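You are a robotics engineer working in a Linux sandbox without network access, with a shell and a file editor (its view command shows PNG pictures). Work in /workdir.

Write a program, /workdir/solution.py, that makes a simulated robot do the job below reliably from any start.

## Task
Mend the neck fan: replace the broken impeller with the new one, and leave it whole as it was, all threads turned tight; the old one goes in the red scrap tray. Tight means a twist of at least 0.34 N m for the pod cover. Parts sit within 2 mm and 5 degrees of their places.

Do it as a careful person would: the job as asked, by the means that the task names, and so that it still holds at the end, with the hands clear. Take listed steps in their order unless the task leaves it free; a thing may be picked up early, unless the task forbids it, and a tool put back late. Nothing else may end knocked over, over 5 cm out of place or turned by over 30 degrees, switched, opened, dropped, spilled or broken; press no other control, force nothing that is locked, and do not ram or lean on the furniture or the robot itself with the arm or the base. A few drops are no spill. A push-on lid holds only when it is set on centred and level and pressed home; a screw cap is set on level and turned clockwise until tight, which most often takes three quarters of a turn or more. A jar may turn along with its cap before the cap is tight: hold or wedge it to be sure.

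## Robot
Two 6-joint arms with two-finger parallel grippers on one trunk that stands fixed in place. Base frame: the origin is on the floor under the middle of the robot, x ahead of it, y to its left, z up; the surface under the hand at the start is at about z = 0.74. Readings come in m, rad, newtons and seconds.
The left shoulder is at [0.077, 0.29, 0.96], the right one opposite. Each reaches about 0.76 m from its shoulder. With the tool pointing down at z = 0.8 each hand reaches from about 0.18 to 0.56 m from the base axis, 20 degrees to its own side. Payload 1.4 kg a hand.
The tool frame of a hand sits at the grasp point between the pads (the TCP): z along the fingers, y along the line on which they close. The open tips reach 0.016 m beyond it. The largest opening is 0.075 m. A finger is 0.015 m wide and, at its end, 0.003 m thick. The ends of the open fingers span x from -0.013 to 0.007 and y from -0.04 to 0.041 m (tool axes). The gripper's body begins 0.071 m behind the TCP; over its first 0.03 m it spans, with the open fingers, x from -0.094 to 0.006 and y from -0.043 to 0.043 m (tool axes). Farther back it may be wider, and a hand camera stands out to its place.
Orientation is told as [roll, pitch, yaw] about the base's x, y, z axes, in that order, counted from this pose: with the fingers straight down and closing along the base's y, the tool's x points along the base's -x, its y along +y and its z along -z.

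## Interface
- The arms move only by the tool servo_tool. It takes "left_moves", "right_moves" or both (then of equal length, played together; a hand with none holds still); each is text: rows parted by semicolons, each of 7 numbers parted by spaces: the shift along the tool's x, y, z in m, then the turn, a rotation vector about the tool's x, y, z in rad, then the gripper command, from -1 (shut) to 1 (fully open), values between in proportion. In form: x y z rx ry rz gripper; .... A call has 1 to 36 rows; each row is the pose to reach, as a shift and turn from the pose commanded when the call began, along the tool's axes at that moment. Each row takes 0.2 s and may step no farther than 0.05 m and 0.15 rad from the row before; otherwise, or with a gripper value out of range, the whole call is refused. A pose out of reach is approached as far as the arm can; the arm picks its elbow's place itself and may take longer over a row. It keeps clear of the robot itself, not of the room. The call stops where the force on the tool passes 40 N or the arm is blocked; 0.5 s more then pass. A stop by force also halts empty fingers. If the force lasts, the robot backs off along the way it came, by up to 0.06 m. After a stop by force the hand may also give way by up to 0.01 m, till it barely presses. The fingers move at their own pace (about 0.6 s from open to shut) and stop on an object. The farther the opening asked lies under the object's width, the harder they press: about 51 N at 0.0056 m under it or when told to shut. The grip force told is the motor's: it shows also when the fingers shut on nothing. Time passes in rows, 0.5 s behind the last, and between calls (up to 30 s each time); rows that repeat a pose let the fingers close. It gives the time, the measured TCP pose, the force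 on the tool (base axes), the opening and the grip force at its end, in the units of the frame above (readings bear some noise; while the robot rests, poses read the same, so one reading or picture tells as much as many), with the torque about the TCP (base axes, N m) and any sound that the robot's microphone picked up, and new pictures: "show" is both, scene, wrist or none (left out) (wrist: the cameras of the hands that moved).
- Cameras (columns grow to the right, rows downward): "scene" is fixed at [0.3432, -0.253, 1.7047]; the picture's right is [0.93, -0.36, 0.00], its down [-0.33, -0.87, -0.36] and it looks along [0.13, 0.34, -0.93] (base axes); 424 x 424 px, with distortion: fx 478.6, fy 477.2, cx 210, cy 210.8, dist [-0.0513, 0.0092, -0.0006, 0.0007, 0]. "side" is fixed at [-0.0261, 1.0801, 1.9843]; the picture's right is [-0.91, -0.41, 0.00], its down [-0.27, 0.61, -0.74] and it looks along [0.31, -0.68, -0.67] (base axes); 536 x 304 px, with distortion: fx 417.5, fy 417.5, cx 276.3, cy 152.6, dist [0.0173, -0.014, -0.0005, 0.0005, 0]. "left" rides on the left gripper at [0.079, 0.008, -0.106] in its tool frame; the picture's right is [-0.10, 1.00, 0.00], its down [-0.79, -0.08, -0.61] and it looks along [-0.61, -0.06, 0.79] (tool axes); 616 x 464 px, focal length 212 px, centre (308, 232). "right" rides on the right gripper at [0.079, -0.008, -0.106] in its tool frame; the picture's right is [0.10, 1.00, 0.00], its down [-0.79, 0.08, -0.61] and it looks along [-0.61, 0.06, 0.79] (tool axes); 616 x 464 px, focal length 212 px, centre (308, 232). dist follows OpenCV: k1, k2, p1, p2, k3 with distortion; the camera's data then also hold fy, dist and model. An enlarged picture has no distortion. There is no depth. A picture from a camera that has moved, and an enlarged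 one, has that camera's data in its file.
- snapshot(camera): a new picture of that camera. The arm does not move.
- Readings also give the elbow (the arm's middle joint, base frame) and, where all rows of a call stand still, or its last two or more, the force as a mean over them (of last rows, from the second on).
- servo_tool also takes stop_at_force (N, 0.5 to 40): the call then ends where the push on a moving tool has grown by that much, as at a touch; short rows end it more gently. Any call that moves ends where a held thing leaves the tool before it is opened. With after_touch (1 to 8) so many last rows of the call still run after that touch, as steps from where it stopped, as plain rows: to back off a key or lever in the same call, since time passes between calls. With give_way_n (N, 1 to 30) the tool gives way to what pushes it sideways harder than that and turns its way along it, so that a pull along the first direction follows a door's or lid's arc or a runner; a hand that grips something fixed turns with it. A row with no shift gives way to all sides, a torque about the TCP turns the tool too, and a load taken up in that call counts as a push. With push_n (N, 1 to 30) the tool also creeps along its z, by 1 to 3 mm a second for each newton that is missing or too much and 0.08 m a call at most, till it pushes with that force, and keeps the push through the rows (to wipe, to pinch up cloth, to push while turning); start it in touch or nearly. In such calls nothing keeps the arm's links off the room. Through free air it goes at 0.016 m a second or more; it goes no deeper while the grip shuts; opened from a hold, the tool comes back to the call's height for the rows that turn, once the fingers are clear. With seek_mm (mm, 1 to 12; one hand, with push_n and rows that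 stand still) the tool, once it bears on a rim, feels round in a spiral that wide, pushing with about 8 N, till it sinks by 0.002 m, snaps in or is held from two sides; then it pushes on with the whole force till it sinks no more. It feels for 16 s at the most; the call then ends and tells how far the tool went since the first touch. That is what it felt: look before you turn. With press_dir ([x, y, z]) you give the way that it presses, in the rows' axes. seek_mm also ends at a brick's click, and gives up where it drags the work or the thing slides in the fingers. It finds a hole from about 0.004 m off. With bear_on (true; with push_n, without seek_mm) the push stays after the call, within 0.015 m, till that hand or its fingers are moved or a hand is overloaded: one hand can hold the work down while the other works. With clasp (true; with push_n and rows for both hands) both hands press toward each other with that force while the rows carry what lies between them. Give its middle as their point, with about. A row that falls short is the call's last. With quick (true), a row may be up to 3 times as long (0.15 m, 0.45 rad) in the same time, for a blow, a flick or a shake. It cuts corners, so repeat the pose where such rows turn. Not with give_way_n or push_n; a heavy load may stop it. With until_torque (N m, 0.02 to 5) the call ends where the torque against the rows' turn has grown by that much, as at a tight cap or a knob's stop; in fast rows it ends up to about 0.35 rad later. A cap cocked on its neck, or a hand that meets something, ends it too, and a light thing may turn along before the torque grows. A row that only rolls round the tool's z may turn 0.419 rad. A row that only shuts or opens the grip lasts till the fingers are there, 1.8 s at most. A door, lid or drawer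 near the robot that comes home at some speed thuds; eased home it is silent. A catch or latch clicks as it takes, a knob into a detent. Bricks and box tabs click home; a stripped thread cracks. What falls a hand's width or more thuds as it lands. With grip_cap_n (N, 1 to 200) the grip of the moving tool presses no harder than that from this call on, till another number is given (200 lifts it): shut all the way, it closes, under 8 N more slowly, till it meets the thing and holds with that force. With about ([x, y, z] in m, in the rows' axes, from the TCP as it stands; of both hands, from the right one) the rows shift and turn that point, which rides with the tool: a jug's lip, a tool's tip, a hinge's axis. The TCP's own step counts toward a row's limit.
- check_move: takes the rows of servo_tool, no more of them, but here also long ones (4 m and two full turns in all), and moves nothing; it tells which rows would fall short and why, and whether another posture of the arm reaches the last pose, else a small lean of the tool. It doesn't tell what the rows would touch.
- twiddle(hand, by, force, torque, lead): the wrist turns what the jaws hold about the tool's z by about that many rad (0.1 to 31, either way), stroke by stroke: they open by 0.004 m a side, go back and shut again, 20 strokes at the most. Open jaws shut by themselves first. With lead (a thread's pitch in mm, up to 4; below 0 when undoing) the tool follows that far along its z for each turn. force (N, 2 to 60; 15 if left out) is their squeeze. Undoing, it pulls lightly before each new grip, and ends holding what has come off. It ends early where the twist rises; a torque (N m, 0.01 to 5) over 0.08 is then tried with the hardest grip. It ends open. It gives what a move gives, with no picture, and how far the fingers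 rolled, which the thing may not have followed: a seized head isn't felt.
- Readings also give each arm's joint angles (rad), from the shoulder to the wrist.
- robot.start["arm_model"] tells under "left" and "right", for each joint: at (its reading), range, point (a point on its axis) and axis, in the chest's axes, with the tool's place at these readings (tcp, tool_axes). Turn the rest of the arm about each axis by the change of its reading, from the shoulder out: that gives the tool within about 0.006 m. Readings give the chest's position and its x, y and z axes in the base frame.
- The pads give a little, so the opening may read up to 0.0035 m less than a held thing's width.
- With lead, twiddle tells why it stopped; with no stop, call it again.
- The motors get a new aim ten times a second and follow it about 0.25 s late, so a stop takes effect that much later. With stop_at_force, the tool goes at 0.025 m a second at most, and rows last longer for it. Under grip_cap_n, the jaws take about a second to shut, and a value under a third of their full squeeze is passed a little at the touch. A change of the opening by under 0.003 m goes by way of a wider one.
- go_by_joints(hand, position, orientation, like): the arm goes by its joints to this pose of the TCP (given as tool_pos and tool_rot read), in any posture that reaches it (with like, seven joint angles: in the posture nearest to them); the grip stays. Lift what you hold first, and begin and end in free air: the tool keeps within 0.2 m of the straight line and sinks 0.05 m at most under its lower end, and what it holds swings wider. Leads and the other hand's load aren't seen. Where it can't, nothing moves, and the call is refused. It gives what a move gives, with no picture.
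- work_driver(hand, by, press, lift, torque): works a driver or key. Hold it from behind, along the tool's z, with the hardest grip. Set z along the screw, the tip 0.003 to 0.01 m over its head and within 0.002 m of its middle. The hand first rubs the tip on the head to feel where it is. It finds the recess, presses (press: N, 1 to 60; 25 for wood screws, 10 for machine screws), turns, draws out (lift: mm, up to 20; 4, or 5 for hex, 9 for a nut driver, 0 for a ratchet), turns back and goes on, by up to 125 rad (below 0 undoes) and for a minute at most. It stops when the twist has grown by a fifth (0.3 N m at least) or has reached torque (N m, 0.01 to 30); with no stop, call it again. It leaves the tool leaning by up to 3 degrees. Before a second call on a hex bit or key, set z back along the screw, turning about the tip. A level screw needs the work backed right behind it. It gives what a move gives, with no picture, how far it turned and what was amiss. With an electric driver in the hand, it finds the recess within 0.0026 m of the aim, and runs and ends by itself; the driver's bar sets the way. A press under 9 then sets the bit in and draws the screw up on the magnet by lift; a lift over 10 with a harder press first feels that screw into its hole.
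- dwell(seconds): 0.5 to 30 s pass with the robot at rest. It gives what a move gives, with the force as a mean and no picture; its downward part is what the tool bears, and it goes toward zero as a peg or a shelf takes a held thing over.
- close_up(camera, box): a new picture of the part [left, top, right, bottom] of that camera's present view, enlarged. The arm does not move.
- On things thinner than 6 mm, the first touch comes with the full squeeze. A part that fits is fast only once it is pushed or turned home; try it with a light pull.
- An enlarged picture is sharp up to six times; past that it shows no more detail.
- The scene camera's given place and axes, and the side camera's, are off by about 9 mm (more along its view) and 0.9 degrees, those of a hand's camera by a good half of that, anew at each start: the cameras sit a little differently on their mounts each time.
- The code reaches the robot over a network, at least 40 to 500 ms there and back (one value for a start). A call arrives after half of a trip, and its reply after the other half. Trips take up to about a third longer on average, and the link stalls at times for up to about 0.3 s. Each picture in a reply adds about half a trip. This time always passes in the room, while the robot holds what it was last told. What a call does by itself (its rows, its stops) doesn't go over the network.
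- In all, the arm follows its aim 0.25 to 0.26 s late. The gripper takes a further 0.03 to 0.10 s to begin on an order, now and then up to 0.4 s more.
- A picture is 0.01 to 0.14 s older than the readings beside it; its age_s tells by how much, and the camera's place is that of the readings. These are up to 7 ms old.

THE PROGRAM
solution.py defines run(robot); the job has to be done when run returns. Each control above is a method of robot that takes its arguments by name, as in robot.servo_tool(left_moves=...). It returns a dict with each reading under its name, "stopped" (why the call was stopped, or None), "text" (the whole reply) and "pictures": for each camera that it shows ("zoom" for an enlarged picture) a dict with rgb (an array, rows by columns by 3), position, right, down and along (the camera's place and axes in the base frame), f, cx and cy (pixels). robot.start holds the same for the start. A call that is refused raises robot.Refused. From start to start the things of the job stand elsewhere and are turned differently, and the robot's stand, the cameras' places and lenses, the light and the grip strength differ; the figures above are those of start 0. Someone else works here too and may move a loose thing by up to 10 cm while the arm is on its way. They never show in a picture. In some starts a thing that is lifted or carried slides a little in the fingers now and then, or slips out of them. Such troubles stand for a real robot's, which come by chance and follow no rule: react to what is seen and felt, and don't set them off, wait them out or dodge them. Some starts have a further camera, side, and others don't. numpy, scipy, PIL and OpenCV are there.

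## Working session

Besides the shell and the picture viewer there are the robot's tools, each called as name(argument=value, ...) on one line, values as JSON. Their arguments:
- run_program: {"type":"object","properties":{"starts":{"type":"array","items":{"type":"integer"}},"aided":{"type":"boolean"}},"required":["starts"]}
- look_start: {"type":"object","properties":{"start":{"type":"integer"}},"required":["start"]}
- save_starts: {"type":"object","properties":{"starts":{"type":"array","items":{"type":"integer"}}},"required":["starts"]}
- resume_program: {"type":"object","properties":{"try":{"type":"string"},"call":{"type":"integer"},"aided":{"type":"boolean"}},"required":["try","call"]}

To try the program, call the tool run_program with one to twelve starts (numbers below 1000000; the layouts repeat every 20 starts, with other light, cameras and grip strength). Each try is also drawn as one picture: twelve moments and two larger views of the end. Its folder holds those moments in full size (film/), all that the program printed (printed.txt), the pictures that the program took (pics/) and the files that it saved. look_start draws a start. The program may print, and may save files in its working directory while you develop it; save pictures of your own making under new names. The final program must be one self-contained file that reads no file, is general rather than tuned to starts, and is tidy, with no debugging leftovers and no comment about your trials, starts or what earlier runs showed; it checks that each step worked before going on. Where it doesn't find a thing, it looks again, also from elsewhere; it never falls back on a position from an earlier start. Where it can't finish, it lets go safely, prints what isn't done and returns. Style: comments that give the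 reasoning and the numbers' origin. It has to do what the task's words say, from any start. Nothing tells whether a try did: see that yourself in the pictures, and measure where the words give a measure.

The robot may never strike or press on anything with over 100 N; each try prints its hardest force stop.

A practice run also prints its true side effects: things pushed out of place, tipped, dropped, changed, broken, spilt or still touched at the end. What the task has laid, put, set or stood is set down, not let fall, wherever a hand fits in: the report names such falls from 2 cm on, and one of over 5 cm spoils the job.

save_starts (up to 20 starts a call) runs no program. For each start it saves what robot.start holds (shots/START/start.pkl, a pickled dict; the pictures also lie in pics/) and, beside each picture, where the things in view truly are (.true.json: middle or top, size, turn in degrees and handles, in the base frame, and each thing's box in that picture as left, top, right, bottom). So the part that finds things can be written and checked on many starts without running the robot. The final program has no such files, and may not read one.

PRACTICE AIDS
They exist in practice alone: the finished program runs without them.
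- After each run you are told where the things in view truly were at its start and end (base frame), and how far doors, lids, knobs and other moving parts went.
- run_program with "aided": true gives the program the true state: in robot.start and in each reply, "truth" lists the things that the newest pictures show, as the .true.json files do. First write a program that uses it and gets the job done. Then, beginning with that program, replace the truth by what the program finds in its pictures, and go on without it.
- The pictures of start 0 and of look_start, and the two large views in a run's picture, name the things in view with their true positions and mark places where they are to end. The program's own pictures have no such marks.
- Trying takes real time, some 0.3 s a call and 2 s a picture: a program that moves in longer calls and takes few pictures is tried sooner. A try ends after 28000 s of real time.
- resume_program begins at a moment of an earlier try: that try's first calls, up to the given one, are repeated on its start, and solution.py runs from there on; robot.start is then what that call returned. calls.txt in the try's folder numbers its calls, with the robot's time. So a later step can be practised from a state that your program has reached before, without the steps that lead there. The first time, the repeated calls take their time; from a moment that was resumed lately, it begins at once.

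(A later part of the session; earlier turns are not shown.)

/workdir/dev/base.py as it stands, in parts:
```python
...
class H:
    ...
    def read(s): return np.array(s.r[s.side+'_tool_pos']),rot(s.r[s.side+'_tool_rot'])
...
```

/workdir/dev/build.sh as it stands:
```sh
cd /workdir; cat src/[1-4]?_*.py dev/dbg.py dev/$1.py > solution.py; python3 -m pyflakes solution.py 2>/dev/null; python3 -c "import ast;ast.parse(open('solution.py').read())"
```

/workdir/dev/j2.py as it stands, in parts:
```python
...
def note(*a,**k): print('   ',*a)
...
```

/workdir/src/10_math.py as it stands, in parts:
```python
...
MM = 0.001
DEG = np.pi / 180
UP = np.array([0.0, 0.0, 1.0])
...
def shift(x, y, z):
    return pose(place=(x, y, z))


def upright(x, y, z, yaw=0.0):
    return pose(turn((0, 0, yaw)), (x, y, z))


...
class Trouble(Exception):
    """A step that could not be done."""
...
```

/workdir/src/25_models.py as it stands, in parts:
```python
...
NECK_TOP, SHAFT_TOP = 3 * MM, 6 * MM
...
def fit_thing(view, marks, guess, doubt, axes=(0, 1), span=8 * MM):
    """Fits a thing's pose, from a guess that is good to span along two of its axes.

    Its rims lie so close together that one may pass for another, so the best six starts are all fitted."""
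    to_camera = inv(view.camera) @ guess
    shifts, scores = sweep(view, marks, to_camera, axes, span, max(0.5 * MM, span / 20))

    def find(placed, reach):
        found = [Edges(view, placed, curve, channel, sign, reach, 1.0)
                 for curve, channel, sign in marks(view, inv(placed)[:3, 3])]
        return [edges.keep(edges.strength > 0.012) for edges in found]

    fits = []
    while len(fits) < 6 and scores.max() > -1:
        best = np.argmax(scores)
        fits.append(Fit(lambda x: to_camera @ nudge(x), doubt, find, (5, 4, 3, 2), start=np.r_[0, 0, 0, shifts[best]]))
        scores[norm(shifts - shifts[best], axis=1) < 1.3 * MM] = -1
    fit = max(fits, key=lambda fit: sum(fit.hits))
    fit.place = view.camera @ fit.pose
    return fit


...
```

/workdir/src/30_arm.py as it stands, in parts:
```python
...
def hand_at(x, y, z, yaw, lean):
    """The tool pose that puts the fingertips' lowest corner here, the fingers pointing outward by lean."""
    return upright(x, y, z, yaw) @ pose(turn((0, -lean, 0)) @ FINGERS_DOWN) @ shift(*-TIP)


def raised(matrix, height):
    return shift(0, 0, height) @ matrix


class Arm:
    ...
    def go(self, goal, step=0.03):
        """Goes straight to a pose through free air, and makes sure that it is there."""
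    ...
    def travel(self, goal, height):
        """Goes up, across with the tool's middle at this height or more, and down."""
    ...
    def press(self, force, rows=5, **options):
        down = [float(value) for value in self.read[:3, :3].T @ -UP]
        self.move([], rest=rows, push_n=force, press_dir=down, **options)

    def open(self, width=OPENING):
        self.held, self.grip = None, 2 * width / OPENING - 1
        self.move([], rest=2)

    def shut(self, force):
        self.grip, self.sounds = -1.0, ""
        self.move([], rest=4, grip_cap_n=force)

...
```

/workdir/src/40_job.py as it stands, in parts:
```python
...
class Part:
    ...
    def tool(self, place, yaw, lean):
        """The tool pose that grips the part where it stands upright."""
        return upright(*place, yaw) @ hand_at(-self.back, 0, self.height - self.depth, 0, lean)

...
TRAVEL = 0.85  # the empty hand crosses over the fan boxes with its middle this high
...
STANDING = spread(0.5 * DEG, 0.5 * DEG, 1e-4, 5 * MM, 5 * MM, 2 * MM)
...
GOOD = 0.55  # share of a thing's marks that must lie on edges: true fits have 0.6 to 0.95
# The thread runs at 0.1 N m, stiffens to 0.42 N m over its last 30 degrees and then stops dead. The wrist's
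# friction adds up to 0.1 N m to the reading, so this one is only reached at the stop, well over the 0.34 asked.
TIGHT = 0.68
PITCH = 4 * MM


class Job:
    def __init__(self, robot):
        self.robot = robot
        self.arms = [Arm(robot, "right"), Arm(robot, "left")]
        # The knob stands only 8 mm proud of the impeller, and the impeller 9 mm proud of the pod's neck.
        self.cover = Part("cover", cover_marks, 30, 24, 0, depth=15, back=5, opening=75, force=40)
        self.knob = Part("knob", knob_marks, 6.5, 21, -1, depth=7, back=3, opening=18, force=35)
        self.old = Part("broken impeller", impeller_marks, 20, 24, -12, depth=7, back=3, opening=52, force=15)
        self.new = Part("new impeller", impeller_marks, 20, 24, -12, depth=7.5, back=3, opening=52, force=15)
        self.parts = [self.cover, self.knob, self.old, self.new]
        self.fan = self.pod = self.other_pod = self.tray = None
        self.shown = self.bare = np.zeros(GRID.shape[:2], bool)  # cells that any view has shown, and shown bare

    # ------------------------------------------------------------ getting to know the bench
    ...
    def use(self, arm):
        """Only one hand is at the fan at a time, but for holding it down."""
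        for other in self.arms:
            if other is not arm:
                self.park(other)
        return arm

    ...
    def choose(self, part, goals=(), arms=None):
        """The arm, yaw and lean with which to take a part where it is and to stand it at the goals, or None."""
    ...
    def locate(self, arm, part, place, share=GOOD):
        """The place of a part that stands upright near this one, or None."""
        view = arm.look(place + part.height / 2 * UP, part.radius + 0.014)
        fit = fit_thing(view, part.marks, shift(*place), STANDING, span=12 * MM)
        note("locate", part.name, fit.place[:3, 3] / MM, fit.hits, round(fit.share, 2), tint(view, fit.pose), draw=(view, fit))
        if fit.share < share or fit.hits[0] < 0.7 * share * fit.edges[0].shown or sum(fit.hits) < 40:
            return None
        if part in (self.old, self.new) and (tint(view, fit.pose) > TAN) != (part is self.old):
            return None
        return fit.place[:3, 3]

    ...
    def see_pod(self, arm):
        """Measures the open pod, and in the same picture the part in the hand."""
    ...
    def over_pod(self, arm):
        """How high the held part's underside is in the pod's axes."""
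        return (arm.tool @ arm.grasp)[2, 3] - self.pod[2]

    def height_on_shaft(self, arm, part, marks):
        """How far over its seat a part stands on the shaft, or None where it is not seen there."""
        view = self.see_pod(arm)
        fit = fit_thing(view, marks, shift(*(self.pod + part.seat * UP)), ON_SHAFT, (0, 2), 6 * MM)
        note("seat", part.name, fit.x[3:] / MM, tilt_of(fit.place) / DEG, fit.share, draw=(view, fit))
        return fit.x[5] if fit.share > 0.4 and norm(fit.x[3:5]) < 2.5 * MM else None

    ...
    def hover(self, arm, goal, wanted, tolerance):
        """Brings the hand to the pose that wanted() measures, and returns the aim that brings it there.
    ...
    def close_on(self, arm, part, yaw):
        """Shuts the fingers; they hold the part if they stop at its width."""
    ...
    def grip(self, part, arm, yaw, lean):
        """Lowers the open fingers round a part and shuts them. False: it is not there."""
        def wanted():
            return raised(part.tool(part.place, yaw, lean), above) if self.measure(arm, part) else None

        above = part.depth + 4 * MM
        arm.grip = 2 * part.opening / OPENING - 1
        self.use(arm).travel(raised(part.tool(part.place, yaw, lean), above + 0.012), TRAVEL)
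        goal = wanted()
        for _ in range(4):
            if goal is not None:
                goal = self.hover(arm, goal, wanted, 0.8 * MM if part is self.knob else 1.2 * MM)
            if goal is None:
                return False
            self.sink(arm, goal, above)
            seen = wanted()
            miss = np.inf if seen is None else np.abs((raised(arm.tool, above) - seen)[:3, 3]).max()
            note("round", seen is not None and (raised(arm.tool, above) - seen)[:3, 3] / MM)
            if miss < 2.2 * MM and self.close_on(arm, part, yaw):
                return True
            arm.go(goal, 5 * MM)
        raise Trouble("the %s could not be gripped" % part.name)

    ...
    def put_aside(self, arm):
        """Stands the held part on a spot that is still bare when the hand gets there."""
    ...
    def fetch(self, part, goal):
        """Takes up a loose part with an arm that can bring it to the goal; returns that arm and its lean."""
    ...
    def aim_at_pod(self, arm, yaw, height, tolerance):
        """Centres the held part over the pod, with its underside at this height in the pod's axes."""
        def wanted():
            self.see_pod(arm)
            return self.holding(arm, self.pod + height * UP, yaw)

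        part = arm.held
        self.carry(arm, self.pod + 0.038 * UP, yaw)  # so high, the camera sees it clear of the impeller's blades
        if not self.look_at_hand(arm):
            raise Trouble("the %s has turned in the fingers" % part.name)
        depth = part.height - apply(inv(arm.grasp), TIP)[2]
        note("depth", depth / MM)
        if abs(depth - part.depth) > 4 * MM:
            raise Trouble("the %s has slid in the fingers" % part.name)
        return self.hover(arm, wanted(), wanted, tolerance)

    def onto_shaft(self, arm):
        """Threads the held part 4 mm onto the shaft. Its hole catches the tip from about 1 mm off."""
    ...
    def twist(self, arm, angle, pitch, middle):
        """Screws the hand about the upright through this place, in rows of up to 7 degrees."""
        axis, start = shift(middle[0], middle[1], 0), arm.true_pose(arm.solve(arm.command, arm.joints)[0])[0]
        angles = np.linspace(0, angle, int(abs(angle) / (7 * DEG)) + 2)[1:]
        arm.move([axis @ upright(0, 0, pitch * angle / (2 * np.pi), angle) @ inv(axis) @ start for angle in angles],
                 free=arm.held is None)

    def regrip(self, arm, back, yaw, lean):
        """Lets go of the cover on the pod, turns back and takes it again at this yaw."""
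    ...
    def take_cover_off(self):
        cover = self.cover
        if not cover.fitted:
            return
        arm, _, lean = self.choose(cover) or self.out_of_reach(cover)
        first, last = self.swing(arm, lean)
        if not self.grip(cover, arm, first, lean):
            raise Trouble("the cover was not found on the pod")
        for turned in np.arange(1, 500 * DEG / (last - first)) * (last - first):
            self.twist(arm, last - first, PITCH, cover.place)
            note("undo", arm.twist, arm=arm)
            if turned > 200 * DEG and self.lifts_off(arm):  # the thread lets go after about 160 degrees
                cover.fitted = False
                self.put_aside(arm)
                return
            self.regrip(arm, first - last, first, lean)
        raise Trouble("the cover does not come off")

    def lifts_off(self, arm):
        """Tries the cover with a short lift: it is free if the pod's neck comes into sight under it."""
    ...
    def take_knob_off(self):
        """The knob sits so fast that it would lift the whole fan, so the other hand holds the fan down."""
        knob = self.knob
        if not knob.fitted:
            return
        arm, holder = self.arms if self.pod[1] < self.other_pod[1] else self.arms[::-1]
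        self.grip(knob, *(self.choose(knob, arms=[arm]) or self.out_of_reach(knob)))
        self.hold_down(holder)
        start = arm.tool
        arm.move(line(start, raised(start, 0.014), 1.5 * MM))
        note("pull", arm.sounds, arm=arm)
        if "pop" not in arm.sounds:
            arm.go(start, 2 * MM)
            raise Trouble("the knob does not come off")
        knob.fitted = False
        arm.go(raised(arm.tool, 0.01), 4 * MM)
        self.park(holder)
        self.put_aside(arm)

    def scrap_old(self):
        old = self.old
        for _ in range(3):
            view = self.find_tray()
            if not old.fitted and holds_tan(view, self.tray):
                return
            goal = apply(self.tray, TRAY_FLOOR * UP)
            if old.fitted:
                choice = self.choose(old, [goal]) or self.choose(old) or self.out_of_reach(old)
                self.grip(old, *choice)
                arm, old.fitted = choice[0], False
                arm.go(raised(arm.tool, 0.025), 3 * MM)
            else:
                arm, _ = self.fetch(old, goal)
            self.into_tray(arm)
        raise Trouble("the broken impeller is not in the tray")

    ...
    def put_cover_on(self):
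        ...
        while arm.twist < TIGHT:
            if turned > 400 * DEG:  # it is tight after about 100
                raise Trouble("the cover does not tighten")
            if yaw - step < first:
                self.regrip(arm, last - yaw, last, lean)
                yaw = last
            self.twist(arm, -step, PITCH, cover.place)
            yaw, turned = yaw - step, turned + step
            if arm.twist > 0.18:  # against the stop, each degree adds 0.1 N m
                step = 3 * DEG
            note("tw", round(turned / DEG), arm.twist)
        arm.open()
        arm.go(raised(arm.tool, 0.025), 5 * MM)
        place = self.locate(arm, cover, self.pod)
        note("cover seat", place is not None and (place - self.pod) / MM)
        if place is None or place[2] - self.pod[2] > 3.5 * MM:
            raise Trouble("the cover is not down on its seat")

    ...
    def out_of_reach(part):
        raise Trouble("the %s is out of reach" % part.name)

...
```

```bash
cd /workdir; cp -r src old/src_v4; python3 - <<'EOF'
import re
p='src/40_job.py'; s=open(p).read()
def rep(a,b):
    global s
    assert s.count(a)==1,(s.count(a),a)
    s=s.replace(a,b)
rep('''        fit = fit_thing(view, part.marks, shift(*place), STANDING, span=12 * MM)
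        note("locate"''','''        fits = []
        for rise in np.array([0, 3, -3, 6, -6]) * MM:  # far from the board, the hand's height is less sure
            if not fits or fits[-1].share < 0.7:
                fits.append(fit_thing(view, part.marks, shift(*(place + rise * UP)), STANDING, span=12 * MM))
        fit = max(fits, key=lambda fit: sum(fit.hits))
        note("locate"''')
rep('''# The thread runs at 0.1 N m, stiffens to 0.42 N m over its last 30 degrees and then stops dead. The wrist's
# friction adds up to 0.1 N m to the reading, so this one is only reached at the stop, well over the 0.34 asked.
TIGHT = 0.68
PITCH = 4 * MM
''','''# The twist reads up to 0.14 N m while the thread runs and up to 0.5 N m over its last 30 degrees; then the thread
# stops dead. This reading is only reached at that stop, and less the wrist's friction it is well over the 0.34 asked.
TIGHT = 0.62
PITCH = 4 * MM
STILL_FAST, FREE = 120 * DEG, 195 * DEG  # the thread lets go about 160 degrees from tight
''')
rep('''        for turned in np.arange(1, 500 * DEG / (last - first)) * (last - first):
            self.twist(arm, last - first, PITCH, cover.place)
            note("undo", arm.twist, arm=arm)
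            if turned > 200 * DEG and self.lifts_off(arm):  # the thread lets go after about 160 degrees
                cover.fitted = False
                self.put_aside(arm)
                return
            self.regrip(arm, first - last, first, lean)
        raise Trouble("the cover does not come off")
''','''        while self.undone < 3 * FREE:
            # A cover that is let go of just as its thread ends may tip, so one stroke goes right through that stretch.
            stroke = last - first
            if self.undone + stroke < FREE and self.undone < STILL_FAST - 5 * DEG:
                stroke = min(stroke, STILL_FAST - self.undone)
            self.twist(arm, stroke, PITCH, cover.place)
            self.undone += stroke
            note("undo", self.undone / DEG, arm.twist, arm=arm)
            if self.undone > STILL_FAST + 45 * DEG and self.lifts_off(arm):
                cover.fitted = False
                self.put_aside(arm)
                return
            self.regrip(arm, -stroke, first, lean)
        raise Trouble("the cover does not come off")
''')
rep('''        self.fan = self.pod = self.other_pod = self.tray = None
''','''        self.fan = self.pod = self.other_pod = self.tray = None
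        self.undone = 0  # how far the cover has been unscrewed
''')
rep('''            if arm.twist > 0.18:  # against the stop, each degree adds 0.1 N m
                step = 3 * DEG''','''            if arm.twist > 0.18:  # against the stop, each degree adds 0.15 N m
                step = 2 * DEG''')
rep('''        if abs(depth - part.depth) > 4 * MM:
''','''        if not -3.5 * MM < depth - part.depth < (1.8 * MM if part is self.knob else 4 * MM):
''')
rep('''            miss = np.inf if seen is None else np.abs((raised(arm.tool, above) - seen)[:3, 3]).max()
''','''            miss = np.inf if seen is None else np.abs((raised(arm.tool, above) - seen)[:3, 3] / leeway).max()
''')
rep('''            if miss < 2.2 * MM and self.close_on(arm, part, yaw):''','''            if miss < 1 and self.close_on(arm, part, yaw):''')
rep('''        above = part.depth + 4 * MM
        arm.grip''','''        above, leeway = part.depth + 4 * MM, np.array([2.2, 2.2, 1.4 if part is self.knob else 2.2]) * MM
        arm.grip''')
rep('''        knob = self.knob
        arm, _ = self.fetch(knob, self.pod)
        self.onto_shaft(arm)
        for force in (5, 10, 15, 22):  # it mostly snaps home at the first
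            if "snap" not in arm.sounds:
                arm.press(force, rows=6)
                note("press", force, self.over_pod(arm) / MM, arm=arm)
        if "snap" not in arm.sounds:
            raise Trouble("the knob does not snap home")
        arm.open(17 * MM)  # wider fingers could catch in the impeller
        knob.place, knob.fitted = self.pod + knob.seat * UP, True
        arm.go(raised(arm.tool, 0.02), 5 * MM)
        self.height_on_shaft(arm, knob, knob_top_marks)
''','''        knob = self.knob
        if knob.fitted:
            arm = self.fingertips_over_knob()
        else:
            knob.depth = 6 * MM  # with the knob home, the fingertips must be over the impeller, or they wedge in it
            arm, _ = self.fetch(knob, self.pod)
            self.onto_shaft(arm)
            knob.place, knob.fitted = self.pod + knob.seat * UP, True
        for force in (5, 10, 15, 22):
            if "snap" not in arm.sounds:
                arm.press(force, rows=6)
                note("press", force, arm=arm)
        arm.open(knob.opening - MM)
        arm.go(raised(arm.tool, 0.02), 5 * MM)
        height = self.height_on_shaft(arm, knob, knob_top_marks)
        snapped = arm.sounds.rfind("snap") > arm.sounds.rfind("pop")
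        if not (snapped if height is None else height < (2 * MM if snapped else MM)):
            raise Trouble("the knob is not home")

    def fingertips_over_knob(self):
        """Brings shut fingers just over the knob that stands on the shaft, and returns their arm."""
        def wanted():
            self.see_pod(arm)
            return upright(*(self.pod + top * UP), yaw) @ hand_at(-2 * MM, 0, 0, 0, lean)

        knob = self.knob
        arm, yaw, lean = self.choose(knob) or self.out_of_reach(knob)
        top = SHAFT_TOP + knob.height + 2 * MM
        self.use(arm).travel(raised(knob.tool(knob.place, yaw, lean), 0.03), TRAVEL)
        arm.shut(knob.force)
        self.hover(arm, wanted(), wanted, 0.8 * MM)
        return arm
''')
open(p,'w').write(s)
EOF
sh dev/build.sh r0; grep -n 'undo' runs/029_start12[0-3]/log.txt | cut -c1-120
```

```text
runs/029_start120/log.txt:28:49 t114 undo -0.13 | F [-2.4  3.5  2.2] Mz -0.13 w 0.0585 tcp [449.57  50.8  795.74] cmd-re
runs/029_start120/log.txt:31:55 t127 undo -0.07 | F [-4.4  2.6  0.7] Mz -0.07 w 0.0582 tcp [451.83  51.58 797.6 ] cmd-re
runs/029_start120/log.txt:34:61 t140 undo -0.05 | F [ 2.  -1.3  1.6] Mz -0.05 w 0.0587 tcp [450.74  51.09 796.67] cmd-re
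runs/029_start121/log.txt:28:46 t82 undo -0.06 | F [-0.5 -0.2  0.4] Mz -0.06 w 0.0586 tcp [439.59 -29.67 793.13] cmd-rea
runs/029_start121/log.txt:31:52 t93 undo -0.02 | F [-4.7 -3.8  0.3] Mz -0.02 w 0.0581 tcp [438.4  -29.38 794.52] cmd-rea
runs/029_start121/log.txt:34:58 t105 undo -0.04 | F [-3.4 -1.6 -0.1] Mz -0.04 w 0.0587 tcp [439.3  -29.58 794.94] cmd-re
runs/029_start122/log.txt:30:52 t92 undo -0.09 | F [-4.6  5.3  0.2] Mz -0.09 w 0.0585 tcp [475.42   6.54 796.24] cmd-rea
runs/029_start122/log.txt:33:58 t104 undo 0.0 | F [-5.5  3.9  0.4] Mz 0.0 w 0.0583 tcp [475.01   7.53 795.91] cmd-read [
runs/029_start122/log.txt:36:64 t116 undo -0.07 | F [-5.3  3.7  0.6] Mz -0.07 w 0.0583 tcp [474.62   6.93 797.6 ] cmd-re
runs/029_start123/log.txt:27:45 t82 undo -0.05 | F [-5.6  4.9  0.3] Mz -0.05 w 0.0583 tcp [480.51 132.03 795.47] cmd-rea
runs/029_start123/log.txt:30:51 t94 undo -0.04 | F [-4.   1.4  0.5] Mz -0.04 w 0.0587 tcp [480.03 132.91 794.88] cmd-rea
runs/029_start123/log.txt:33:57 t105 undo -0.03 | F [0.2 0.6 1.1] Mz -0.03 w 0.0586 tcp [481.82 134.44 797.06] cmd-read 
```

```bash
cd /workdir; python3 - <<'EOF'
p='src/40_job.py'; s=open(p).read()
def rep(a,b):
    global s
    assert s.count(a)==1,(s.count(a),a)
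    s=s.replace(a,b)
rep('''STILL_FAST, FREE = 120 * DEG, 195 * DEG  # the thread lets go about 160 degrees from tight
''','''STILL_FAST = 120 * DEG  # the thread lets go about 160 degrees from tight
''')
rep('''        while self.undone < 3 * FREE:
            # A cover that is let go of just as its thread ends may tip, so one stroke goes right through that stretch.
            stroke = last - first
            if self.undone + stroke < FREE and self.undone < STILL_FAST - 5 * DEG:
                stroke = min(stroke, STILL_FAST - self.undone)
''','''        while self.undone < 540 * DEG:
            # A loose cover may tip when it is let go of, so a whole stroke is kept for the thread's end.
            stroke = min(last - first, STILL_FAST - self.undone) if self.undone < STILL_FAST - DEG else last - first
''')
rep("if self.undone > STILL_FAST + 45 * DEG and","if self.undone > STILL_FAST + DEG and")
open(p,'w').write(s)
EOF
sh dev/build.sh r0
```

```text
(no output)
```

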